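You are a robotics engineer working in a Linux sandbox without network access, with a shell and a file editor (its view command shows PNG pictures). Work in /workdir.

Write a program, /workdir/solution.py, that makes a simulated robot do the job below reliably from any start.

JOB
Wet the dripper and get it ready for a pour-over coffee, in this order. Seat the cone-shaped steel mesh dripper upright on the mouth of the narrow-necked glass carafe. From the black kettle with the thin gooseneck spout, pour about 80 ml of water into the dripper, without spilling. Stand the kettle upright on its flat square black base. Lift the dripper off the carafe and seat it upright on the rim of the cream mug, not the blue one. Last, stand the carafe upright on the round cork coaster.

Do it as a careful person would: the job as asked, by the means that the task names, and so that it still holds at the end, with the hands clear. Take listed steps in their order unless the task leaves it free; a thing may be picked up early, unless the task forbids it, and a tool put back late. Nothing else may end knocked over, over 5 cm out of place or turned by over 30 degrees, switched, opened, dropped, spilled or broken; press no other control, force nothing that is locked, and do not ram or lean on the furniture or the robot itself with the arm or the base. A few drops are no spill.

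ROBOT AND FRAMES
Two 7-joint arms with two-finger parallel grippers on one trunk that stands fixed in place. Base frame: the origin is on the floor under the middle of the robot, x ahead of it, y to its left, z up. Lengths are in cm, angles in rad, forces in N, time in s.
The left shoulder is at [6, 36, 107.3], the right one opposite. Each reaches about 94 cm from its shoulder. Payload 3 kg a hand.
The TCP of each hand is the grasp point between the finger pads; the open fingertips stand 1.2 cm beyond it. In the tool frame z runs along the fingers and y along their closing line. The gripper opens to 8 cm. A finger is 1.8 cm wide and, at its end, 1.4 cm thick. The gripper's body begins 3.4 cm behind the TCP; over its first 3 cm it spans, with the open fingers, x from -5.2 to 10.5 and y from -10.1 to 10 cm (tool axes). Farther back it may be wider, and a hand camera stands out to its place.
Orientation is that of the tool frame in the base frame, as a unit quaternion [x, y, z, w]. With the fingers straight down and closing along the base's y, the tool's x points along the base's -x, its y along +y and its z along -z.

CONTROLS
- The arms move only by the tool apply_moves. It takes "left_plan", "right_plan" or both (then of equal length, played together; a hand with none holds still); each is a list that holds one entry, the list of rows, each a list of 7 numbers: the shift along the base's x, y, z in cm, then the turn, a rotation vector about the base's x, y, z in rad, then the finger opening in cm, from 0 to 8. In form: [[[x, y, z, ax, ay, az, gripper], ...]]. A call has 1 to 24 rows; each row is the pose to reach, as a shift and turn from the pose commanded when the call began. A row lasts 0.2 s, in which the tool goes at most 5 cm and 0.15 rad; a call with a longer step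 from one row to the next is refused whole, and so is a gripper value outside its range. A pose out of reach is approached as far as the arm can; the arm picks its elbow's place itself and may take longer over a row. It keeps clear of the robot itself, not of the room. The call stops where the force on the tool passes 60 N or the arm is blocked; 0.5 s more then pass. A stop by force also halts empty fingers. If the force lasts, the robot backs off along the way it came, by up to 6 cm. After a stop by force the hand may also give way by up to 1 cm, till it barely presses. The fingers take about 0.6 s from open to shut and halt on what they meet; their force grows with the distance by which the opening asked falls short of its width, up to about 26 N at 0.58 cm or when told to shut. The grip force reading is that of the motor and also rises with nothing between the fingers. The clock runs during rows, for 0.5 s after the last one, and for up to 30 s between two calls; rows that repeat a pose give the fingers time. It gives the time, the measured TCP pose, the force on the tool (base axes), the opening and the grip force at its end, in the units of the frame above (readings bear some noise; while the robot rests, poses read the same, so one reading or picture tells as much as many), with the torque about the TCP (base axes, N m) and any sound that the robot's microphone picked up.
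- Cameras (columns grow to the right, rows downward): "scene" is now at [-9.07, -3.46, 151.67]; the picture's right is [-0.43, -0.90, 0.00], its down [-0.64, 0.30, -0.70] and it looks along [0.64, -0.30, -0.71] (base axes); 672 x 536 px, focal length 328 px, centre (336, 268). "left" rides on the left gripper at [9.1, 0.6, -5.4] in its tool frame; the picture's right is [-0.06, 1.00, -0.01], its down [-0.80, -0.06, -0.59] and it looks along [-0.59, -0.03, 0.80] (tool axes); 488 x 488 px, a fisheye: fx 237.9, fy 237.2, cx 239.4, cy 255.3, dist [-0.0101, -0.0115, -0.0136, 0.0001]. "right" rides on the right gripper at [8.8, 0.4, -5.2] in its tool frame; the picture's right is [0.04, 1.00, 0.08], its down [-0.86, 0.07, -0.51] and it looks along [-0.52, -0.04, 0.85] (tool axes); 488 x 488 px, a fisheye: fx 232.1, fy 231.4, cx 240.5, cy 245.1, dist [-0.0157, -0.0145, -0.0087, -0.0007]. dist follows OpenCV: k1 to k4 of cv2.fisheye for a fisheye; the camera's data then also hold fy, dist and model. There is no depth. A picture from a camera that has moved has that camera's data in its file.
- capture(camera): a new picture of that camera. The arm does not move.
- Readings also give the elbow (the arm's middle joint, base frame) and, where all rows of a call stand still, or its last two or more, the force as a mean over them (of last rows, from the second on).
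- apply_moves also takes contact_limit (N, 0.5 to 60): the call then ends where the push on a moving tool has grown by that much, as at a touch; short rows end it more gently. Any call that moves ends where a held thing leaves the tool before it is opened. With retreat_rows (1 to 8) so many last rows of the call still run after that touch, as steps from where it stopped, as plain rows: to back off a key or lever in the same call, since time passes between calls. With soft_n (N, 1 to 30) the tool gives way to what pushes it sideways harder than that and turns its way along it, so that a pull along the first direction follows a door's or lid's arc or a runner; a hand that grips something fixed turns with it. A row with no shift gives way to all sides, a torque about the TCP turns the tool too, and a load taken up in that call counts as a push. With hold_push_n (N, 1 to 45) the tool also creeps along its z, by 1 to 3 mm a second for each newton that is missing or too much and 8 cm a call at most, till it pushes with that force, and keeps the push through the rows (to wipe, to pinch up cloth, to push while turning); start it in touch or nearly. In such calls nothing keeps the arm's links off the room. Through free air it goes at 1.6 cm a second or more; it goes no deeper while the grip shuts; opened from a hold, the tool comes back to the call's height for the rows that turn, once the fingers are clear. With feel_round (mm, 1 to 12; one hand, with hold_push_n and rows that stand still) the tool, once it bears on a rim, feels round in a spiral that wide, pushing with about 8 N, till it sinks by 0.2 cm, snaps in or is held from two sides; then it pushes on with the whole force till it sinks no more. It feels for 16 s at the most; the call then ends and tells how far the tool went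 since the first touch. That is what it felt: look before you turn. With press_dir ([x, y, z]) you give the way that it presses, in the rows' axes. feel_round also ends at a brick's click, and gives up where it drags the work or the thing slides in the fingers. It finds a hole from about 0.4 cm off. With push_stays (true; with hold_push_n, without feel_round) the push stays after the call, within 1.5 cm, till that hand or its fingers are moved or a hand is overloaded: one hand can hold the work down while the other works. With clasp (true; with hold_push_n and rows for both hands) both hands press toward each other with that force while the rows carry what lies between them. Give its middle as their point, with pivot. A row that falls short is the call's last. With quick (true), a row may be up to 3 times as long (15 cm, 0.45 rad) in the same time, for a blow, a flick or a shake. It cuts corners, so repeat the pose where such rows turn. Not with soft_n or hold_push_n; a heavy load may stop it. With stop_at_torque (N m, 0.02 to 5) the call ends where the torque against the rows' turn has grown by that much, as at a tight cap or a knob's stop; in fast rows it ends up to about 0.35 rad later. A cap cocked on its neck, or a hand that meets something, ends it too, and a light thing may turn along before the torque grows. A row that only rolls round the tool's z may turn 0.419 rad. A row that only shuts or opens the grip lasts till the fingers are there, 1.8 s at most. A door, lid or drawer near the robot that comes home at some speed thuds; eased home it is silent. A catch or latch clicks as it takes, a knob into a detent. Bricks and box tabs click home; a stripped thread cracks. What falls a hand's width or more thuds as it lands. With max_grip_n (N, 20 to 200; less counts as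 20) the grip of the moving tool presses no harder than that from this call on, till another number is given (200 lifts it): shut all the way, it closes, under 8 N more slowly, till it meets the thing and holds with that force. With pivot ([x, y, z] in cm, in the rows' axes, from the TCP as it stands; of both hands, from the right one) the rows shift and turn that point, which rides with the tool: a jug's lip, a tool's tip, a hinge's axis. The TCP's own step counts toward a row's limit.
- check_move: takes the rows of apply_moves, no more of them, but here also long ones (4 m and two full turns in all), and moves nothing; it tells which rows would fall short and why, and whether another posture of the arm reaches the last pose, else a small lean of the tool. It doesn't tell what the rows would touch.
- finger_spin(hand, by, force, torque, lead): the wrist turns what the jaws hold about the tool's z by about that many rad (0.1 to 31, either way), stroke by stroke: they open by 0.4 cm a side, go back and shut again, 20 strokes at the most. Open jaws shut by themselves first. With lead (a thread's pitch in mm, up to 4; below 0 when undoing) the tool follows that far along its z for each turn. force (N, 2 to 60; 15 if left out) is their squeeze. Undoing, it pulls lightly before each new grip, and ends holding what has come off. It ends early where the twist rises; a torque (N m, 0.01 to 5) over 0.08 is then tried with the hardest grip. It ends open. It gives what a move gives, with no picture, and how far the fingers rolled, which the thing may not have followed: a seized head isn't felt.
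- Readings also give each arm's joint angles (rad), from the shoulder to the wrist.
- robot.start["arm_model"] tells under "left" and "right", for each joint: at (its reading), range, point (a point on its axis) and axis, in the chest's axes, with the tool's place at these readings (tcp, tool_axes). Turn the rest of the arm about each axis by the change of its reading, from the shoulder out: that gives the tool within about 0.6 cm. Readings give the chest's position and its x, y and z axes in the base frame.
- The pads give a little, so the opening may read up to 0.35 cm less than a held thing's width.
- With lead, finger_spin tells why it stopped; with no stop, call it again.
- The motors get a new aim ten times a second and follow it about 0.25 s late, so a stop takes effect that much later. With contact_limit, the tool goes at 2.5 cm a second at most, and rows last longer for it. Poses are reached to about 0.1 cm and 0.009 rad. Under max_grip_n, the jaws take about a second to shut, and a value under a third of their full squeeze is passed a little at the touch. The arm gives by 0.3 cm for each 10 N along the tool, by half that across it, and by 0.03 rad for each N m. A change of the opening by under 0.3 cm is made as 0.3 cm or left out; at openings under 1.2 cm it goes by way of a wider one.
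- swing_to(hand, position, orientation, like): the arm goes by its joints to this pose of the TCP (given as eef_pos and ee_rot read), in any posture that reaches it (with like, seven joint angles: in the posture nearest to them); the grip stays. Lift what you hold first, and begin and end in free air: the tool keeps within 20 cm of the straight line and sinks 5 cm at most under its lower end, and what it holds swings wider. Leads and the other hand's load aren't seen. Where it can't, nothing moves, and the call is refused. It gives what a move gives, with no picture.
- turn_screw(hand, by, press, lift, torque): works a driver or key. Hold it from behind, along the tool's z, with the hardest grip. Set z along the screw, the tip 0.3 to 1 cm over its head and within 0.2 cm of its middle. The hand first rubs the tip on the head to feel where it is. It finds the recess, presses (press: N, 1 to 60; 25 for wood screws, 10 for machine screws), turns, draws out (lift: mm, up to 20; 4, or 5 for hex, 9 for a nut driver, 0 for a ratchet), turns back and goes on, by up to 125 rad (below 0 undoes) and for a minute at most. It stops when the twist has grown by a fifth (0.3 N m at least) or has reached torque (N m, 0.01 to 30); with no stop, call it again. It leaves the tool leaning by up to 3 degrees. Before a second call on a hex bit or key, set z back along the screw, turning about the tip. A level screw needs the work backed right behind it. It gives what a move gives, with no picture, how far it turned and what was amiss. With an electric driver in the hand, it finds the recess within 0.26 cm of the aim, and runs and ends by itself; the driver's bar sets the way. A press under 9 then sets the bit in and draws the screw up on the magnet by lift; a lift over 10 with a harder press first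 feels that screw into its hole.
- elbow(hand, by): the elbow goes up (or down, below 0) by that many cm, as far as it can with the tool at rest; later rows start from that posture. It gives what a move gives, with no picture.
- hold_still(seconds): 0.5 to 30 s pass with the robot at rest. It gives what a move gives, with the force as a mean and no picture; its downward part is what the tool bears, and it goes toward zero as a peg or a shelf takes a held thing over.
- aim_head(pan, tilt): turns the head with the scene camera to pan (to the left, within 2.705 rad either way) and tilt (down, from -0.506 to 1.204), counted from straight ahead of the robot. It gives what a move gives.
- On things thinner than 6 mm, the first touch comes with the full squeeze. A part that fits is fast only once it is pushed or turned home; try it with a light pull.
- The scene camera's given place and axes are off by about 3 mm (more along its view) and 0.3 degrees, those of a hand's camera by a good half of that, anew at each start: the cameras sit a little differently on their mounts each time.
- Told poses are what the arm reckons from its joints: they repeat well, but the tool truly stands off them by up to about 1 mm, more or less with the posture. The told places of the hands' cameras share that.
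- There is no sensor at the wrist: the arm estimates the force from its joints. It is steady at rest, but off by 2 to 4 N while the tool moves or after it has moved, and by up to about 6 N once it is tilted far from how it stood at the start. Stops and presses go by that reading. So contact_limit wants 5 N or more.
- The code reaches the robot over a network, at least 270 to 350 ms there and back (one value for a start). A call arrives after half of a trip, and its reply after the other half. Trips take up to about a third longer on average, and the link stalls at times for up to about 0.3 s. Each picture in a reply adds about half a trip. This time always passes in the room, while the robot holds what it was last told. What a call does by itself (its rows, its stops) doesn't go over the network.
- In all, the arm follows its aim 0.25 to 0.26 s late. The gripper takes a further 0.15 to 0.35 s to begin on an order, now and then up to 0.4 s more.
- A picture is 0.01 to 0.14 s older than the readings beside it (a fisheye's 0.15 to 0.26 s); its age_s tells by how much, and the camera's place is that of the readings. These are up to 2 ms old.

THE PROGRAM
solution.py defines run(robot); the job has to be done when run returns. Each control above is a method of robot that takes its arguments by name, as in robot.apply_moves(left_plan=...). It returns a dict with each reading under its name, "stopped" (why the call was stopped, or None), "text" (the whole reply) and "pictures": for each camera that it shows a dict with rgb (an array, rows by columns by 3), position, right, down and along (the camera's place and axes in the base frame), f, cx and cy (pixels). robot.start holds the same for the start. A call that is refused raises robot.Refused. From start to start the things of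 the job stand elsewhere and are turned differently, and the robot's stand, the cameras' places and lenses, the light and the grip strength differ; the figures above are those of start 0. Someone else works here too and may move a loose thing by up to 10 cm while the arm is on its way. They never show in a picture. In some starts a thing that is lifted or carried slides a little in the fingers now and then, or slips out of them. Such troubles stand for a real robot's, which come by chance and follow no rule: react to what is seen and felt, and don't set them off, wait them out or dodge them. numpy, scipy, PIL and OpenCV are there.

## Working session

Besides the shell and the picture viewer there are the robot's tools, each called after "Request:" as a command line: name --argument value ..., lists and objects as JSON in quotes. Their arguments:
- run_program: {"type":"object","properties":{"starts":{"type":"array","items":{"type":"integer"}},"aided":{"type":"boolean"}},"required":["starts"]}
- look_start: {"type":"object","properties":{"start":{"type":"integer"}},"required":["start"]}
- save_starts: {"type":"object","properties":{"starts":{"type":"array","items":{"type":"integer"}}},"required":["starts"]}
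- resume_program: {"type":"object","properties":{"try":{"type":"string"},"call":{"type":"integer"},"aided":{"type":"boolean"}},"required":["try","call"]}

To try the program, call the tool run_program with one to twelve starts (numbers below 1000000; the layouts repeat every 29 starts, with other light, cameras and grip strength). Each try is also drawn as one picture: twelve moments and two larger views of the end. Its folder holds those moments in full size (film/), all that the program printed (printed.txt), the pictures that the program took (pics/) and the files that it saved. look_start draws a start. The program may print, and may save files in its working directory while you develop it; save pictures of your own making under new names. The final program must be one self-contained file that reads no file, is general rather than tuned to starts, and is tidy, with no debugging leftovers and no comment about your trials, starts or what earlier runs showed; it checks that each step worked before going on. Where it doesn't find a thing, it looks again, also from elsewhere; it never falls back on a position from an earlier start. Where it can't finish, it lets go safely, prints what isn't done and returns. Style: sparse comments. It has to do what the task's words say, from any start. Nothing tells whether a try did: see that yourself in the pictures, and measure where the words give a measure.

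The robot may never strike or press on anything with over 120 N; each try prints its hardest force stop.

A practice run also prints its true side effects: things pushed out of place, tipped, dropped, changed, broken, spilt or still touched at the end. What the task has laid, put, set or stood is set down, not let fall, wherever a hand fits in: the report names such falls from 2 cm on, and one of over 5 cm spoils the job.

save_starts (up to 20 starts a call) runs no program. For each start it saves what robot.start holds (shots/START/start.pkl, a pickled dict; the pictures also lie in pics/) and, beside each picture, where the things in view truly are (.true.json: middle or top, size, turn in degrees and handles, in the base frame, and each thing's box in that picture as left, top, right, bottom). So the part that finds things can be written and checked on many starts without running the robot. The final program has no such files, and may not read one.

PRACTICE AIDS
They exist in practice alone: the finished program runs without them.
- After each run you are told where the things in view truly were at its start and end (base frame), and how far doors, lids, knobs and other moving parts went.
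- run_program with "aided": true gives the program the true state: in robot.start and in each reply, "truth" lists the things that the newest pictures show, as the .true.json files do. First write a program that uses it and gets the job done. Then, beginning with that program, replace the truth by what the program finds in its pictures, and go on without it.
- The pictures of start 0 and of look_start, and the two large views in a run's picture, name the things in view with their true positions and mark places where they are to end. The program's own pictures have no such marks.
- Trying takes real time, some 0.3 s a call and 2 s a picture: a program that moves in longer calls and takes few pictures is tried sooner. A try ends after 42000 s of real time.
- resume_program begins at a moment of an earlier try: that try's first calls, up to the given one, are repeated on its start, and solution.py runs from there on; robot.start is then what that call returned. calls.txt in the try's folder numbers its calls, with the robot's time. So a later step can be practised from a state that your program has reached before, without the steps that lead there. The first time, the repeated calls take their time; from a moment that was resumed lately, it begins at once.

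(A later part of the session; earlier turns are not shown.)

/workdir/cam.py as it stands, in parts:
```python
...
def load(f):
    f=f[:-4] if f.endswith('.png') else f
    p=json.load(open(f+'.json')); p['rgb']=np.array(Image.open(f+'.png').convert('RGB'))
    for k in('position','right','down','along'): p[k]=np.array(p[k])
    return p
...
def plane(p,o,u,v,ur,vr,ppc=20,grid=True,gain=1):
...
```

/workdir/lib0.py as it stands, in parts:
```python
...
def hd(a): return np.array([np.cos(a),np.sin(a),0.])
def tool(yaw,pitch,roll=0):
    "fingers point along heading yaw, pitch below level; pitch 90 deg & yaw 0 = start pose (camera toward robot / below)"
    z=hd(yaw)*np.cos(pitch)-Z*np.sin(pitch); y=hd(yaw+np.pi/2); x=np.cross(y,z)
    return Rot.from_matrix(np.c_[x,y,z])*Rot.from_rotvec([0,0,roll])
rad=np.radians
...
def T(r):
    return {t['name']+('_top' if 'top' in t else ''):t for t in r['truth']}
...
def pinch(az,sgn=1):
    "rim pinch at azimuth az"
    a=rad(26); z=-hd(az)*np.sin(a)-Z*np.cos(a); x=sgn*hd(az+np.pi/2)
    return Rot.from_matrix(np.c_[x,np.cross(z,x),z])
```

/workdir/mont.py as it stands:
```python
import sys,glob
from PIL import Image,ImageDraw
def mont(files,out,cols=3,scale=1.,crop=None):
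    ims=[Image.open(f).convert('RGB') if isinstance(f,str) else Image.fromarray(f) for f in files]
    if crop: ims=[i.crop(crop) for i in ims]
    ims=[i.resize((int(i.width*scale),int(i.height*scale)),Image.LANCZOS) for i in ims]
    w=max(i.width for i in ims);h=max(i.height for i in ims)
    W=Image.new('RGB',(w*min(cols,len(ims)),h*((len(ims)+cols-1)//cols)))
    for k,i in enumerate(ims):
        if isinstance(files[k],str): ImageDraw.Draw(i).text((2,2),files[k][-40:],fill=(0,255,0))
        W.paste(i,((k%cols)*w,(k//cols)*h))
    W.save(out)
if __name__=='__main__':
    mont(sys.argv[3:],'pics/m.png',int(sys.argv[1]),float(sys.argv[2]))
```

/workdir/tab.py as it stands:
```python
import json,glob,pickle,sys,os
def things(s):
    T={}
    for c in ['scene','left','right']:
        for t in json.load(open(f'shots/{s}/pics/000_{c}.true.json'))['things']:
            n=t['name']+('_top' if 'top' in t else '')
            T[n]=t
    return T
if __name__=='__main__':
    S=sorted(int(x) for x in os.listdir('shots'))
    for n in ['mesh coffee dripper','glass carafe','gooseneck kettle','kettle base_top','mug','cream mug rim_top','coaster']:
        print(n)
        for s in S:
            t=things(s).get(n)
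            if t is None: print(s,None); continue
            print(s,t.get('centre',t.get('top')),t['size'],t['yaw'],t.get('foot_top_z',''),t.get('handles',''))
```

Request:
run_program --starts '[1,4,8,10,15,23,25,26,27,2]' --aided true

```text
start 1: the program ran to its end; ended at 58 s after 43 calls; force stops 0; side effects: none; picture: runs/009_start1/film.png
truly, at the start (base frame, cm): mesh coffee dripper middle [48.8, 8.6, 78.0], turned 88.0 degrees; carafe mouth top [59.8, -27.5, 91.2], turned -95.0 degrees; gooseneck kettle middle [67.9, -53.0, 81.5], turned -138.0 degrees; kettle base top [90.3, -52.9, 76.9], turned -85.0 degrees; cream mug rim top [56.4, -14.6, 83.8], turned -16.0 degrees; glass carafe middle [59.8, -27.5, 82.9], turned -95.0 degrees; coaster top [46.3, -17.9, 75.0], turned -102.0 degrees; press lever middle [73.8, -1.0, 98.7], turned to -0.0 degrees (shut 0.0, open 110.0); press piston middle [77.0, 5.4, 91.3], slid to -0.0 (shut -0.1, open 8.5); brew cylinder middle [76.8, 5.0, 90.0], turned -117.0 degrees; mug middle [56.5, -16.5, 79.1], turned -86.0 degrees; kettle lid middle [66.9, -53.9, 89.7], turned -138.0 degrees; filter basket middle [76.1, 7.5, 85.9], turned 115.0 degrees; coffee leveller middle [51.2, -50.1, 76.6], turned -85.0 degrees; coffee tamper middle [53.6, -45.0, 76.9], turned -85.0 degrees; coaster middle [46.3, -17.9, 74.7], turned -102.0 degrees
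truly, at the end (base frame, cm): mesh coffee dripper middle [48.8, 8.6, 78.0], turned 88.0 degrees; carafe mouth top [59.8, -27.5, 91.2], turned -95.0 degrees; gooseneck kettle middle [67.9, -53.0, 81.5], turned -138.0 degrees; kettle base top [90.3, -52.9, 76.9], turned -85.0 degrees; cream mug rim top [56.4, -14.6, 83.8], turned -16.0 degrees; glass carafe middle [59.8, -27.5, 82.9], turned -95.0 degrees; coaster top [46.3, -17.9, 75.0], turned -102.0 degrees; press lever middle [73.8, -1.0, 98.7], turned to -0.0 degrees (shut 0.0, open 110.0); press piston middle [77.0, 5.4, 91.3], slid to -0.0 (shut -0.1, open 8.5); brew cylinder middle [76.8, 5.0, 90.0], turned -117.0 degrees; mug middle [68.7, 22.6, 79.1], turned -125.0 degrees; filter basket middle [76.1, 7.5, 85.9], turned 115.0 degrees; lever espresso press middle [75.0, 1.3, 87.9], turned -117.0 degrees; cut glass bowl middle [74.7, 2.8, 78.4], turned -85.0 degrees; mill crank middle [83.0, 33.2, 89.8], turned to -0.0 degrees (shut 0.0, open 360.0); rubber cup pad middle [75.3, 2.2, 75.3], turned -114.0 degrees
truly, parts that move: press lever turns from 0 (shut) to 110 (open) degrees: -0 at the start, -0 to -0 on the way, -0 at the end; press piston slides from -1 (shut) to 85 (open) mm: -0 at the start, -0 to -0 on the way, -0 at the end; temperature dial turns from 0 (shut) to 240 (open) degrees: 180 at the start, 180 to 180 on the way, 180 at the end; grinder knob turns from 0 (shut) to 60 (open) degrees: 0 at the start, 0 to 0 on the way, 0 at the end; zip slider slides from 0 (shut) to 228 (open) mm: 0 at the start, 0 to 0 on the way, 0 at the end; kettle switch turns from 0 (shut) to 14 (open) degrees: 0 at the start, 0 to 0 on the way, 0 at the end; mill crank turns from 0 (shut) to 360 (open) degrees: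 -0 at the start, -0 to -0 on the way, -0 at the end

start 4: the program ran to its end; ended at 53 s after 43 calls; force stops 0; side effects: none; picture: runs/009_start4/film.png
truly, at the start (base frame, cm): mesh coffee dripper middle [39.5, -3.5, 77.8], turned 27.0 degrees; carafe mouth top [45.3, -42.4, 91.3], turned -97.0 degrees; gooseneck kettle middle [47.6, -70.8, 81.4], turned -149.0 degrees; kettle base top [70.4, -75.1, 76.8], turned -97.0 degrees; cream mug rim top [45.0, -31.2, 83.7], turned -44.0 degrees; glass carafe middle [45.3, -42.4, 82.8], turned -97.0 degrees; coaster top [32.9, -30.6, 74.8], turned -91.0 degrees; press lever middle [62.8, -22.7, 98.9], turned to -0.0 degrees (shut 0.0, open 110.0); press piston middle [67.0, -16.7, 91.4], slid to -0.0 (shut -0.1, open 8.6); brew cylinder middle [66.7, -17.1, 90.0], turned -124.0 degrees; kettle lid middle [46.4, -71.6, 89.7], turned -149.0 degrees; filter basket middle [66.3, -14.5, 85.9], turned 107.0 degrees; lever espresso press middle [64.4, -20.6, 87.9], turned -125.0 degrees; coffee tamper middle [35.6, -60.7, 76.9], turned -97.0 degrees; mug middle [44.3, -32.9, 79.0], turned -114.0 degrees; long spoon middle [35.1, -52.7, 74.9], turned -57.0 degrees
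truly, at the end (base frame, cm): mesh coffee dripper middle [39.5, -3.5, 77.8], turned 27.0 degrees; carafe mouth top [45.3, -42.4, 91.3], turned -97.0 degrees; gooseneck kettle middle [47.6, -70.8, 81.4], turned -149.0 degrees; kettle base top [70.4, -75.1, 76.8], turned -97.0 degrees; cream mug rim top [45.0, -31.2, 83.7], turned -44.0 degrees; glass carafe middle [45.3, -42.4, 82.8], turned -97.0 degrees; coaster top [32.9, -30.6, 74.8], turned -91.0 degrees; press lever middle [62.8, -22.7, 98.9], turned to -0.0 degrees (shut 0.0, open 110.0); press piston middle [67.0, -16.7, 91.4], slid to -0.0 (shut -0.1, open 8.6); mug middle [64.1, 4.3, 79.0], turned -137.0 degrees; brew cylinder middle [66.7, -17.1, 90.0], turned -124.0 degrees; filter basket middle [66.3, -14.5, 85.9], turned 107.0 degrees; lever espresso press middle [64.4, -20.6, 87.9], turned -125.0 degrees; cut glass bowl middle [66.0, -16.7, 78.2], turned -97.0 degrees; mill crank middle [81.5, 7.9, 89.8], turned to -0.0 degrees (shut 0.0, open 360.0); rubber cup pad middle [66.6, -17.4, 75.1], turned -125.0 degrees
truly, parts that move: press lever turns from 0 (shut) to 110 (open) degrees: -0 at the start, -0 to -0 on the way, -0 at the end; press piston slides from -1 (shut) to 86 (open) mm: -0 at the start, -0 to -0 on the way, -0 at the end; mill crank turns from 0 (shut) to 360 (open) degrees: -0 at the start, -0 to -0 on the way, -0 at the end; zip slider slides from 0 (shut) to 232 (open) mm: 0 at the start, 0 to 0 on the way, 0 at the end; case lid turns from 0 (shut) to 105 (open) degrees: -0 at the start, -0 to -0 on the way, -0 at the end; kettle switch turns from 0 (shut) to 14 (open) degrees: 0 at the start, 0 to 0 on the way, 0 at the end; temperature dial turns from 0 (shut) to 240 (open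) degrees: 180 at the start, 180 to 180 on the way, 180 at the end; grinder knob turns from 0 (shut) to 60 (open) degrees: 0 at the start, 0 to 0 on the way, 0 at the end

start 8: the program ran to its end; ended at 59 s after 43 calls; force stops 0; side effects: none; picture: runs/009_start8/film.png
truly, at the start (base frame, cm): mesh coffee dripper middle [41.3, 7.8, 76.5], turned -10.0 degrees; carafe mouth top [47.2, -38.2, 89.7], turned -112.0 degrees; gooseneck kettle middle [53.9, -63.6, 80.0], turned -145.0 degrees; kettle base top [74.9, -67.5, 75.4], turned -93.0 degrees; cream mug rim top [40.8, -9.9, 82.3], turned -65.0 degrees; glass carafe middle [47.2, -38.2, 81.4], turned -112.0 degrees; coaster top [36.0, -28.6, 73.6], turned -75.0 degrees; press lever middle [63.9, -16.5, 97.2], turned to -0.0 degrees (shut 0.0, open 110.0); press piston middle [67.5, -10.4, 89.8], slid to -0.0 (shut -0.1, open 8.5); brew cylinder middle [67.3, -10.7, 88.5], turned -120.0 degrees; filter basket middle [66.8, -8.2, 84.4], turned 111.0 degrees; kettle lid middle [52.7, -64.4, 88.2], turned -145.0 degrees; lever espresso press middle [65.3, -14.3, 86.5], turned -121.0 degrees; cut glass bowl middle [66.6, -10.4, 76.9], turned -93.0 degrees; mug middle [63.3, 10.1, 77.6], turned -133.0 degrees; mill crank middle [83.2, 12.2, 88.3], turned to -0.0 degrees (shut 0.0, open 360.0)
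truly, at the end (base frame, cm): mesh coffee dripper middle [41.3, 7.8, 76.5], turned -10.0 degrees; carafe mouth top [47.2, -38.2, 89.7], turned -112.0 degrees; gooseneck kettle middle [53.9, -63.6, 80.0], turned -145.0 degrees; kettle base top [74.9, -67.5, 75.4], turned -93.0 degrees; cream mug rim top [40.8, -9.9, 82.3], turned -65.0 degrees; glass carafe middle [47.2, -38.2, 81.4], turned -112.0 degrees; coaster top [36.0, -28.6, 73.6], turned -75.0 degrees; mug middle [63.3, 10.1, 77.6], turned -133.0 degrees; mug middle [39.5, -11.1, 77.6], turned -135.0 degrees; press piston middle [67.5, -10.4, 89.8], slid to -0.0 (shut -0.1, open 8.5); press lever middle [63.9, -16.5, 97.2], turned to -0.0 degrees (shut 0.0, open 110.0); brew cylinder middle [67.3, -10.7, 88.5], turned -120.0 degrees; filter basket middle [66.8, -8.2, 84.4], turned 111.0 degrees; lever espresso press middle [65.3, -14.3, 86.5], turned -121.0 degrees; kitchen scale tare button middle [61.8, 38.7, 74.8], slid to -0.0 (shut 0.0, open 0.2); mill crank middle [83.2, 12.2, 88.3], turned to -0.0 degrees (shut 0.0, open 360.0)
truly, parts that move: press lever turns from 0 (shut) to 110 (open) degrees: -0 at the start, -0 to -0 on the way, -0 at the end; press piston slides from -1 (shut) to 85 (open) mm: -0 at the start, -0 to -0 on the way, -0 at the end; mill crank turns from 0 (shut) to 360 (open) degrees: -0 at the start, -0 to -0 on the way, -0 at the end; zip slider slides from 0 (shut) to 228 (open) mm: 0 at the start, 0 to 0 on the way, 0 at the end; case lid turns from 0 (shut) to 105 (open) degrees: -0 at the start, -0 to -0 on the way, -0 at the end; temperature dial turns from 0 (shut) to 240 (open) degrees: 180 at the start, 180 to 180 on the way, 180 at the end; kettle switch turns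 from 0 (shut) to 14 (open) degrees: 0 at the start, 0 to 0 on the way, 0 at the end; grinder knob turns from 0 (shut) to 60 (open) degrees: 0 at the start, 0 to 0 on the way, 0 at the end

start 10: the program ran to its end; ended at 55 s after 43 calls; force stops 0; side effects: none; picture: runs/009_start10/film.png
truly, at the start (base frame, cm): mesh coffee dripper middle [33.8, 12.1, 79.2], turned -101.0 degrees; carafe mouth top [43.8, -27.9, 92.9], turned -100.0 degrees; gooseneck kettle middle [49.1, -56.7, 82.9], turned -150.0 degrees; kettle base top [72.0, -58.3, 78.1], turned -91.0 degrees; cream mug rim top [34.5, -4.7, 85.2], turned -92.0 degrees; glass carafe middle [43.8, -27.9, 84.3], turned -100.0 degrees; coaster top [31.7, -18.2, 76.2], turned -10.0 degrees; press lever middle [59.4, -6.0, 100.6], turned to -0.0 degrees (shut 0.0, open 110.0); press piston middle [63.0, 0.5, 93.0], slid to -0.0 (shut -0.1, open 8.7); brew cylinder middle [62.8, 0.2, 91.6], turned -119.0 degrees; kettle lid middle [47.9, -57.4, 91.3], turned -150.0 degrees; filter basket middle [62.1, 2.7, 87.4], turned 113.0 degrees; coffee tamper middle [35.4, -47.2, 78.2], turned -91.0 degrees; lever espresso press middle [60.7, -3.7, 89.5], turned -120.0 degrees; coffee leveller middle [32.2, -51.4, 77.7], turned -91.0 degrees; long spoon middle [34.5, -36.4, 76.3], turned -60.0 degrees
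truly, at the end (base frame, cm): mesh coffee dripper middle [33.8, 12.1, 79.2], turned -101.0 degrees; carafe mouth top [43.8, -27.9, 92.9], turned -100.0 degrees; gooseneck kettle middle [49.1, -56.7, 82.9], turned -150.0 degrees; kettle base top [72.0, -58.3, 78.1], turned -91.0 degrees; cream mug rim top [34.5, -4.7, 85.2], turned -92.0 degrees; glass carafe middle [43.8, -27.9, 84.3], turned -100.0 degrees; coaster top [31.7, -18.2, 76.2], turned -10.0 degrees; press lever middle [59.4, -6.0, 100.6], turned to -0.0 degrees (shut 0.0, open 110.0); mug middle [58.1, 21.5, 80.4], turned -131.0 degrees; press piston middle [63.0, 0.5, 93.0], slid to -0.0 (shut -0.1, open 8.7); mug middle [32.7, -5.3, 80.4], turned -162.0 degrees; brew cylinder middle [62.8, 0.2, 91.6], turned -119.0 degrees; filter basket middle [62.1, 2.7, 87.4], turned 113.0 degrees; lever espresso press middle [60.7, -3.7, 89.5], turned -120.0 degrees; cut glass bowl middle [62.0, 0.5, 79.4], turned -91.0 degrees; rubber cup pad middle [62.6, -0.2, 76.4], turned -120.0 degrees
truly, parts that move: press lever turns from 0 (shut) to 110 (open) degrees: -0 at the start, -0 to -0 on the way, -0 at the end; press piston slides from -1 (shut) to 87 (open) mm: -0 at the start, -0 to -0 on the way, -0 at the end; grinder knob turns from 0 (shut) to 60 (open) degrees: 0 at the start, 0 to 0 on the way, 0 at the end; zip slider slides from 0 (shut) to 236 (open) mm: 0 at the start, 0 to 0 on the way, 0 at the end; case lid turns from 0 (shut) to 105 (open) degrees: -0 at the start, -0 to -0 on the way, -0 at the end; kettle switch turns from 0 (shut) to 14 (open) degrees: 0 at the start, 0 to 0 on the way, 0 at the end; temperature dial turns from 0 (shut) to 240 (open) degrees: 180 at the start, 180 to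 180 on the way, 180 at the end

start 15: the program ran to its end; ended at 55 s after 43 calls; force stops 0; side effects: none; picture: runs/009_start15/film.png
truly, at the start (base frame, cm): mesh coffee dripper middle [44.2, -11.5, 76.8], turned -113.0 degrees; carafe mouth top [44.8, -41.9, 89.9], turned -99.0 degrees; gooseneck kettle middle [49.3, -68.0, 80.3], turned -150.0 degrees; kettle base top [70.8, -72.7, 75.8], turned -97.0 degrees; cream mug rim top [46.1, -28.8, 82.5], turned -39.0 degrees; glass carafe middle [44.8, -41.9, 81.6], turned -99.0 degrees; coaster top [36.3, -32.5, 73.9], turned 172.0 degrees; press lever middle [63.5, -21.8, 97.2], turned to -0.0 degrees (shut 0.0, open 110.0); press piston middle [67.5, -16.0, 89.9], slid to -0.0 (shut -0.1, open 8.3); brew cylinder middle [67.3, -16.3, 88.7], turned -124.0 degrees; filter basket middle [66.9, -13.8, 84.6], turned 107.0 degrees; lever espresso press middle [65.0, -19.7, 86.6], turned -125.0 degrees; mug middle [64.7, 4.4, 77.9], turned -137.0 degrees; cut glass bowl middle [66.6, -15.9, 77.1], turned -97.0 degrees; mill crank middle [87.4, 4.3, 88.5], turned to -0.0 degrees (shut 0.0, open 360.0); kettle lid middle [48.1, -68.7, 88.4], turned -150.0 degrees
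truly, at the end (base frame, cm): mesh coffee dripper middle [44.2, -11.5, 76.8], turned -113.0 degrees; carafe mouth top [44.8, -41.9, 89.9], turned -99.0 degrees; gooseneck kettle middle [49.3, -68.0, 80.3], turned -150.0 degrees; kettle base top [70.8, -72.7, 75.8], turned -97.0 degrees; cream mug rim top [46.1, -28.8, 82.5], turned -39.0 degrees; glass carafe middle [44.8, -41.9, 81.6], turned -99.0 degrees; coaster top [36.3, -32.5, 73.9], turned 172.0 degrees; press lever middle [63.5, -21.8, 97.2], turned to -0.0 degrees (shut 0.0, open 110.0); press piston middle [67.5, -16.0, 89.9], slid to -0.0 (shut -0.1, open 8.3); brew cylinder middle [67.3, -16.3, 88.7], turned -124.0 degrees; filter basket middle [66.9, -13.8, 84.6], turned 107.0 degrees; lever espresso press middle [65.0, -19.7, 86.6], turned -125.0 degrees; mug middle [64.7, 4.4, 77.9], turned -137.0 degrees; cut glass bowl middle [66.6, -15.9, 77.1], turned -97.0 degrees; mug middle [45.5, -30.5, 77.9], turned -109.0 degrees; rubber cup pad middle [67.1, -16.6, 74.1], turned -125.0 degrees
truly, parts that move: press lever turns from 0 (shut) to 110 (open) degrees: -0 at the start, -0 to -0 on the way, -0 at the end; press piston slides from -1 (shut) to 83 (open) mm: -0 at the start, -0 to -0 on the way, -0 at the end; mill crank turns from 0 (shut) to 360 (open) degrees: -0 at the start, -0 to -0 on the way, -0 at the end; case lid turns from 0 (shut) to 105 (open) degrees: -0 at the start, -0 to -0 on the way, -0 at the end; zip slider slides from 0 (shut) to 225 (open) mm: 0 at the start, 0 to 0 on the way, 0 at the end; kettle switch turns from 0 (shut) to 14 (open) degrees: 0 at the start, 0 to 0 on the way, 0 at the end; temperature dial turns from 0 (shut) to 240 (open) degrees: 180 at the start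, 180 to 180 on the way, 180 at the end; grinder knob turns from 0 (shut) to 60 (open) degrees: 0 at the start, 0 to 0 on the way, 0 at the end

start 23: the program ran to its end; ended at 55 s after 43 calls; force stops 0; side effects: none; picture: runs/009_start23/film.png
truly, at the start (base frame, cm): mesh coffee dripper middle [42.8, 10.2, 80.8], turned -180.0 degrees; carafe mouth top [40.5, -27.8, 94.5], turned 112.0 degrees; gooseneck kettle middle [60.0, -61.4, 84.5], turned -146.0 degrees; kettle base top [82.1, -61.8, 79.7], turned -88.0 degrees; cream mug rim top [50.9, -19.1, 86.8], turned -5.0 degrees; glass carafe middle [40.5, -27.8, 85.9], turned 112.0 degrees; coaster top [37.2, -12.9, 77.8], turned 142.0 degrees; press lever middle [66.4, -10.2, 102.2], turned to -0.0 degrees (shut 0.0, open 110.0); press piston middle [69.6, -3.5, 94.6], slid to -0.0 (shut -0.1, open 8.8); brew cylinder middle [69.4, -3.9, 93.3], turned -115.0 degrees; filter basket middle [68.6, -1.4, 89.0], turned 116.0 degrees; lever espresso press middle [67.6, -7.8, 91.1], turned -116.0 degrees; cut glass bowl middle [68.6, -3.6, 81.2], turned -88.0 degrees; kettle lid middle [58.8, -62.2, 92.9], turned -146.0 degrees; mug middle [63.5, 17.2, 82.0], turned -128.0 degrees; coffee tamper middle [44.9, -52.9, 79.6], turned -88.0 degrees
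truly, at the end (base frame, cm): mesh coffee dripper middle [42.8, 10.2, 80.8], turned -180.0 degrees; carafe mouth top [40.5, -27.8, 94.5], turned 112.0 degrees; gooseneck kettle middle [60.0, -61.4, 84.5], turned -146.0 degrees; kettle base top [82.1, -61.8, 79.7], turned -88.0 degrees; cream mug rim top [50.9, -19.1, 86.8], turned -5.0 degrees; glass carafe middle [40.5, -27.8, 85.9], turned 112.0 degrees; coaster top [37.2, -12.9, 77.8], turned 142.0 degrees; mug middle [63.5, 17.2, 82.0], turned -128.0 degrees; press piston middle [69.6, -3.5, 94.6], slid to -0.0 (shut -0.1, open 8.8); press lever middle [66.4, -10.2, 102.2], turned to -0.0 degrees (shut 0.0, open 110.0); brew cylinder middle [69.4, -3.9, 93.3], turned -115.0 degrees; filter basket middle [68.6, -1.4, 89.0], turned 116.0 degrees; lever espresso press middle [67.6, -7.8, 91.1], turned -116.0 degrees; kitchen scale tare button middle [61.2, 39.4, 79.1], slid to -0.0 (shut 0.0, open 0.2); cut glass bowl middle [68.6, -3.6, 81.2], turned -88.0 degrees; mill crank middle [84.8, 20.8, 93.1], turned to -0.0 degrees (shut 0.0, open 360.0)
truly, parts that move: press lever turns from 0 (shut) to 110 (open) degrees: -0 at the start, -0 to -0 on the way, -0 at the end; press piston slides from -1 (shut) to 88 (open) mm: -0 at the start, -0 to -0 on the way, -0 at the end; zip slider slides from 0 (shut) to 236 (open) mm: 0 at the start, 0 to 0 on the way, 0 at the end; temperature dial turns from 0 (shut) to 240 (open) degrees: 180 at the start, 180 to 180 on the way, 180 at the end; grinder knob turns from 0 (shut) to 60 (open) degrees: 0 at the start, 0 to 0 on the way, 0 at the end; kettle switch turns from 0 (shut) to 14 (open) degrees: 0 at the start, 0 to 0 on the way, 0 at the end; kitchen scale tare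 button slides from 0 (shut) to 2 (open) mm: -0 at the start, -0 to -0 on the way, -0 at the end; mill crank turns from 0 (shut) to 360 (open) degrees: -0 at the start, -0 to -0 on the way, -0 at the end

start 25: the program ran to its end; ended at 59 s after 43 calls; force stops 0; side effects: none; picture: runs/009_start25/film.png
truly, at the start (base frame, cm): mesh coffee dripper middle [50.7, 4.8, 78.0], turned 84.0 degrees; carafe mouth top [52.2, -42.7, 91.4], turned -102.0 degrees; gooseneck kettle middle [58.3, -70.9, 81.5], turned -155.0 degrees; kettle base top [80.2, -74.4, 76.9], turned -95.0 degrees; cream mug rim top [41.8, -22.7, 83.9], turned 60.0 degrees; glass carafe middle [52.2, -42.7, 82.9], turned -102.0 degrees; coaster top [41.3, -34.5, 75.0], turned 175.0 degrees; press lever middle [72.1, -20.2, 99.0], turned to -0.0 degrees (shut 0.0, open 110.0); press piston middle [76.4, -14.4, 91.5], slid to -0.0 (shut -0.1, open 8.6); brew cylinder middle [76.2, -14.7, 90.2], turned -126.0 degrees; filter basket middle [75.9, -12.1, 86.0], turned 105.0 degrees; lever espresso press middle [73.7, -18.1, 88.1], turned -127.0 degrees; mug middle [43.6, -23.0, 79.1], turned -10.0 degrees; cut glass bowl middle [74.6, -14.8, 78.3], turned -97.0 degrees; coaster middle [41.3, -34.5, 74.7], turned 175.0 degrees; mug middle [71.3, 4.8, 79.1], turned -135.0 degrees
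truly, at the end (base frame, cm): mesh coffee dripper middle [50.7, 4.8, 78.0], turned 84.0 degrees; carafe mouth top [52.2, -42.7, 91.4], turned -102.0 degrees; gooseneck kettle middle [58.3, -70.9, 81.5], turned -155.0 degrees; kettle base top [80.2, -74.4, 76.9], turned -95.0 degrees; cream mug rim top [41.8, -22.7, 83.9], turned 60.0 degrees; glass carafe middle [52.2, -42.7, 82.9], turned -102.0 degrees; coaster top [41.3, -34.5, 75.0], turned 175.0 degrees; mug middle [71.3, 4.8, 79.1], turned -135.0 degrees; press piston middle [76.4, -14.4, 91.5], slid to -0.0 (shut -0.1, open 8.6); press lever middle [72.1, -20.2, 99.0], turned to -0.0 degrees (shut 0.0, open 110.0); mill crank middle [87.3, 13.1, 90.0], turned to -0.0 degrees (shut 0.0, open 360.0); brew cylinder middle [76.2, -14.7, 90.2], turned -126.0 degrees; filter basket middle [75.9, -12.1, 86.0], turned 105.0 degrees; kitchen scale tare button middle [70.9, 33.9, 76.3], slid to -0.0 (shut 0.0, open 0.2); lever espresso press middle [73.7, -18.1, 88.1], turned -127.0 degrees; cut glass bowl middle [74.6, -14.8, 78.3], turned -97.0 degrees
truly, parts that move: press lever turns from 0 (shut) to 110 (open) degrees: -0 at the start, -0 to -0 on the way, -0 at the end; press piston slides from -1 (shut) to 86 (open) mm: -0 at the start, -0 to -0 on the way, -0 at the end; mill crank turns from 0 (shut) to 360 (open) degrees: -0 at the start, -0 to -0 on the way, -0 at the end; zip slider slides from 0 (shut) to 232 (open) mm: 0 at the start, 0 to 0 on the way, 0 at the end; temperature dial turns from 0 (shut) to 240 (open) degrees: 180 at the start, 180 to 180 on the way, 180 at the end; kettle switch turns from 0 (shut) to 14 (open) degrees: 0 at the start, 0 to 0 on the way, 0 at the end; grinder knob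 turns from 0 (shut) to 60 (open) degrees: 0 at the start, 0 to 0 on the way, 0 at the end; kitchen scale tare button slides from 0 (shut) to 2 (open) mm: -0 at the start, -0 to -0 on the way, -0 at the end

start 26: the program ran to its end; ended at 60 s after 43 calls; force stops 0; side effects: none; picture: runs/009_start26/film.png
truly, at the start (base frame, cm): mesh coffee dripper middle [37.9, 6.2, 77.2], turned 74.0 degrees; carafe mouth top [50.1, -28.5, 90.4], turned -77.0 degrees; gooseneck kettle middle [57.3, -54.3, 80.7], turned -136.0 degrees; kettle base top [79.9, -56.1, 76.2], turned -87.0 degrees; cream mug rim top [46.0, -9.7, 83.0], turned -114.0 degrees; glass carafe middle [50.1, -28.5, 82.1], turned -77.0 degrees; coaster top [37.3, -21.3, 74.3], turned -101.0 degrees; kettle lid middle [56.3, -55.2, 88.8], turned -136.0 degrees; coffee leveller middle [41.4, -51.9, 76.0], turned -87.0 degrees; coffee tamper middle [44.0, -47.2, 76.2], turned -87.0 degrees; long spoon middle [42.4, -40.2, 74.4], turned -47.0 degrees; tamping mat middle [42.5, -46.0, 73.9], turned -98.0 degrees; press lever middle [64.4, -6.9, 97.7], turned to -0.0 degrees (shut 0.0, open 110.0); used tissue middle [37.8, -61.4, 74.6], its own corners [[44.4, -61.6, 74.1], [37.5, -56.7, 74.6], [31.3, -60.9, 73.8], [37.9, -65.8, 75.0]], 70% lying open; jar lid middle [47.5, -80.3, 85.2], turned -113.0 degrees; plastic beaker middle [51.7, -67.7, 76.8], turned -87.0 degrees
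truly, at the end (base frame, cm): mesh coffee dripper middle [37.9, 6.2, 77.2], turned 74.0 degrees; carafe mouth top [50.1, -28.5, 90.4], turned -77.0 degrees; gooseneck kettle middle [57.3, -54.3, 80.7], turned -136.0 degrees; kettle base top [79.9, -56.1, 76.2], turned -87.0 degrees; cream mug rim top [46.0, -9.7, 83.0], turned -114.0 degrees; glass carafe middle [50.1, -28.5, 82.1], turned -77.0 degrees; coaster top [37.3, -21.3, 74.3], turned -101.0 degrees; press lever middle [64.4, -6.9, 97.7], turned to -0.0 degrees (shut 0.0, open 110.0); press piston middle [67.5, -0.5, 90.4], slid to -0.0 (shut -0.1, open 8.4); brew cylinder middle [67.3, -0.8, 89.1], turned -115.0 degrees; mug middle [61.4, 19.3, 78.4], turned -127.0 degrees; mug middle [44.2, -9.6, 78.4], turned 176.0 degrees; filter basket middle [66.5, 1.5, 85.1], turned 116.0 degrees; lever espresso press middle [65.6, -4.6, 87.1], turned -116.0 degrees; cut glass bowl middle [66.6, -0.6, 77.6], turned -87.0 degrees; rubber cup pad middle [67.2, -1.2, 74.6], turned -116.0 degrees
truly, parts that move: press lever turns from 0 (shut) to 110 (open) degrees: -0 at the start, -0 to -0 on the way, -0 at the end; grinder knob turns from 0 (shut) to 60 (open) degrees: 0 at the start, 0 to 0 on the way, 0 at the end; press piston slides from -1 (shut) to 84 (open) mm: -0 at the start, -0 to -0 on the way, -0 at the end; zip slider slides from 0 (shut) to 226 (open) mm: 0 at the start, 0 to 0 on the way, 0 at the end; temperature dial turns from 0 (shut) to 240 (open) degrees: 180 at the start, 180 to 180 on the way, 180 at the end; kettle switch turns from 0 (shut) to 14 (open) degrees: 0 at the start, 0 to 0 on the way, 0 at the end

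start 27: the program ran to its end; ended at 58 s after 43 calls; force stops 0; side effects: none; picture: runs/009_start27/film.png
truly, at the start (base frame, cm): mesh coffee dripper middle [39.3, 15.3, 78.1], turned 116.0 degrees; carafe mouth top [50.1, -36.2, 91.6], turned -78.0 degrees; gooseneck kettle middle [55.6, -62.1, 81.7], turned -143.0 degrees; kettle base top [77.9, -65.6, 77.1], turned -93.0 degrees; cream mug rim top [52.5, -20.2, 84.1], turned -35.0 degrees; glass carafe middle [50.1, -36.2, 83.1], turned -78.0 degrees; coaster top [37.4, -21.9, 75.2], turned -88.0 degrees; press lever middle [66.8, -13.8, 99.2], turned to -0.0 degrees (shut 0.0, open 110.0); press piston middle [70.5, -7.5, 91.7], slid to -0.0 (shut -0.1, open 8.6); brew cylinder middle [70.3, -7.9, 90.4], turned -120.0 degrees; filter basket middle [69.7, -5.4, 86.2], turned 111.0 degrees; lever espresso press middle [68.2, -11.6, 88.3], turned -121.0 degrees; kettle lid middle [54.5, -62.9, 90.1], turned -143.0 degrees; cut glass bowl middle [68.8, -10.2, 78.5], turned -114.0 degrees; mug middle [52.1, -22.0, 79.3], turned -105.0 degrees; rubber cup pad middle [69.1, -11.1, 75.4], turned -142.0 degrees
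truly, at the end (base frame, cm): mesh coffee dripper middle [39.3, 15.3, 78.1], turned 116.0 degrees; carafe mouth top [50.1, -36.2, 91.6], turned -78.0 degrees; gooseneck kettle middle [55.6, -62.1, 81.7], turned -143.0 degrees; kettle base top [77.9, -65.6, 77.1], turned -93.0 degrees; cream mug rim top [52.5, -20.2, 84.1], turned -35.0 degrees; glass carafe middle [50.1, -36.2, 83.1], turned -78.0 degrees; coaster top [37.4, -21.9, 75.2], turned -88.0 degrees; mug middle [66.2, 13.3, 79.3], turned -133.0 degrees; kitchen scale tare button middle [64.7, 42.3, 76.5], slid to -0.0 (shut 0.0, open 0.2); mill crank middle [82.1, 19.4, 90.2], turned to -0.0 degrees (shut 0.0, open 360.0); press piston middle [70.5, -7.5, 91.7], slid to -0.0 (shut -0.1, open 8.6); press lever middle [66.8, -13.8, 99.2], turned to -0.0 degrees (shut 0.0, open 110.0); brew cylinder middle [70.3, -7.9, 90.4], turned -120.0 degrees
truly, parts that move: press lever turns from 0 (shut) to 110 (open) degrees: -0 at the start, -0 to -0 on the way, -0 at the end; press piston slides from -1 (shut) to 86 (open) mm: -0 at the start, -0 to -0 on the way, -0 at the end; mill crank turns from 0 (shut) to 360 (open) degrees: -0 at the start, -0 to -0 on the way, -0 at the end; zip slider slides from 0 (shut) to 232 (open) mm: -0 at the start, -0 to -0 on the way, -0 at the end; kettle switch turns from 0 (shut) to 14 (open) degrees: 0 at the start, 0 to 0 on the way, 0 at the end; temperature dial turns from 0 (shut) to 240 (open) degrees: 180 at the start, 180 to 180 on the way, 180 at the end; grinder knob turns from 0 (shut) to 60 (open) degrees: 0 at the start, 0 to 0 on the way, 0 at the end; kitchen scale tare button slides from 0 (shut) to 2 (open) mm: -0 at the start, -0 to -0 on the way, -0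 at the end

start 2: the program ran to its end; ended at 52 s after 43 calls; force stops 0; side effects: none; picture: runs/009_start2/film.png
truly, at the start (base frame, cm): mesh coffee dripper middle [36.4, 18.1, 76.2], turned -117.0 degrees; carafe mouth top [51.7, -27.1, 89.3], turned -91.0 degrees; gooseneck kettle middle [60.9, -52.0, 79.7], turned -140.0 degrees; kettle base top [83.0, -51.6, 75.2], turned -85.0 degrees; cream mug rim top [51.8, -12.9, 82.0], turned -8.0 degrees; glass carafe middle [51.7, -27.1, 81.1], turned -91.0 degrees; coaster top [38.1, -7.9, 73.3], turned -25.0 degrees; press lever middle [65.6, -3.1, 96.7], turned to -0.0 degrees (shut 0.0, open 110.0); kettle lid middle [59.9, -52.9, 87.8], turned -140.0 degrees; press piston middle [68.4, 3.5, 89.4], slid to -0.0 (shut -0.1, open 8.4); brew cylinder middle [68.3, 3.1, 88.1], turned -113.0 degrees; filter basket middle [67.4, 5.5, 84.1], turned 119.0 degrees; lever espresso press middle [66.7, -0.7, 86.1], turned -113.0 degrees; coffee leveller middle [44.4, -49.0, 74.9], turned -85.0 degrees; coffee tamper middle [46.8, -43.9, 75.0], turned -85.0 degrees; mug middle [52.2, -14.7, 77.4], turned -78.0 degrees
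truly, at the end (base frame, cm): mesh coffee dripper middle [36.4, 18.1, 76.2], turned -117.0 degrees; carafe mouth top [51.7, -27.1, 89.3], turned -91.0 degrees; gooseneck kettle middle [60.9, -52.0, 79.7], turned -140.0 degrees; kettle base top [83.0, -51.6, 75.2], turned -85.0 degrees; cream mug rim top [51.8, -12.9, 82.0], turned -8.0 degrees; glass carafe middle [51.7, -27.1, 81.1], turned -91.0 degrees; coaster top [38.1, -7.9, 73.3], turned -25.0 degrees; mug middle [61.6, 23.0, 77.4], turned -125.0 degrees; press piston middle [68.4, 3.5, 89.4], slid to -0.0 (shut -0.1, open 8.4); press lever middle [65.6, -3.1, 96.7], turned to -0.0 degrees (shut 0.0, open 110.0); brew cylinder middle [68.3, 3.1, 88.1], turned -113.0 degrees; filter basket middle [67.4, 5.5, 84.1], turned 119.0 degrees; lever espresso press middle [66.7, -0.7, 86.1], turned -113.0 degrees
truly, parts that move: press lever turns from 0 (shut) to 110 (open) degrees: -0 at the start, -0 to -0 on the way, -0 at the end; press piston slides from -1 (shut) to 84 (open) mm: -0 at the start, -0 to -0 on the way, -0 at the end; grinder knob turns from 0 (shut) to 60 (open) degrees: 0 at the start, 0 to 0 on the way, 0 at the end; temperature dial turns from 0 (shut) to 240 (open) degrees: 180 at the start, 180 to 180 on the way, 180 at the end; zip slider slides from 0 (shut) to 226 (open) mm: 0 at the start, 0 to 0 on the way, 0 at the end; kettle switch turns from 0 (shut) to 14 (open) degrees: 0 at the start, 0 to 0 on the way, 0 at the end
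```

```bash
cd /workdir
cat > data.py <<'E'
import pickle,glob,numpy as np
from lib0 import *
def truth(L):
    t={}
    for p in L[::-1]:
        if p.get('truth'): t.update(T(p))
    k=t['gooseneck kettle']; d=t['mesh coffee dripper']; s=k['size'][0]/30.7; z0=k['foot_top_z'][0]
    G=dict(z0=z0,s=s,ky=k['yaw']+180,dyaw=d['yaw'],t=t)
    G['dripper']=np.r_[(np.array(d['centre'])-1.8*s*hd(rad(d['yaw'])))[:2],d['foot_top_z'][1]]
    G['kettle']=np.r_[t['kettle lid']['centre'][:2],z0+14.3*s]
    for n,m in dict(carafe='carafe mouth_top',mug='cream mug rim_top',coaster='coaster_top',base='kettle base_top').items(): G[n]=np.array(t[m]['top'])
    G['myaw']=t['cream mug rim_top']['yaw']-70
    return G
def runs(pat='runs/009_*'):
    for d in sorted(glob.glob(pat)):
        L=pickle.load(open(d+'/log.pkl','rb')); yield d,L,truth(L)
E
python3 - <<'E'
from cam import *
from data import *
from mont import mont
ims=[]
for i,(d,L,G) in enumerate(runs()):
    if i not in (0,1,2,6,7): continue
    for n in ['dripper','carafe','mug','coaster','kettle','base']:
        p=[p for p in L if p['tag']==n][0]; w=dict(kettle=16,base=13,dripper=9.5).get(n,7)
        ims.append(cv2.resize(plane(p,G[n],[0,-1,0],[1,0,0],(-w,w),(-w,w),115/w,False),(230,230)))
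mont(ims,'pics/m.png',6)
E
```

```text
(no output)
```

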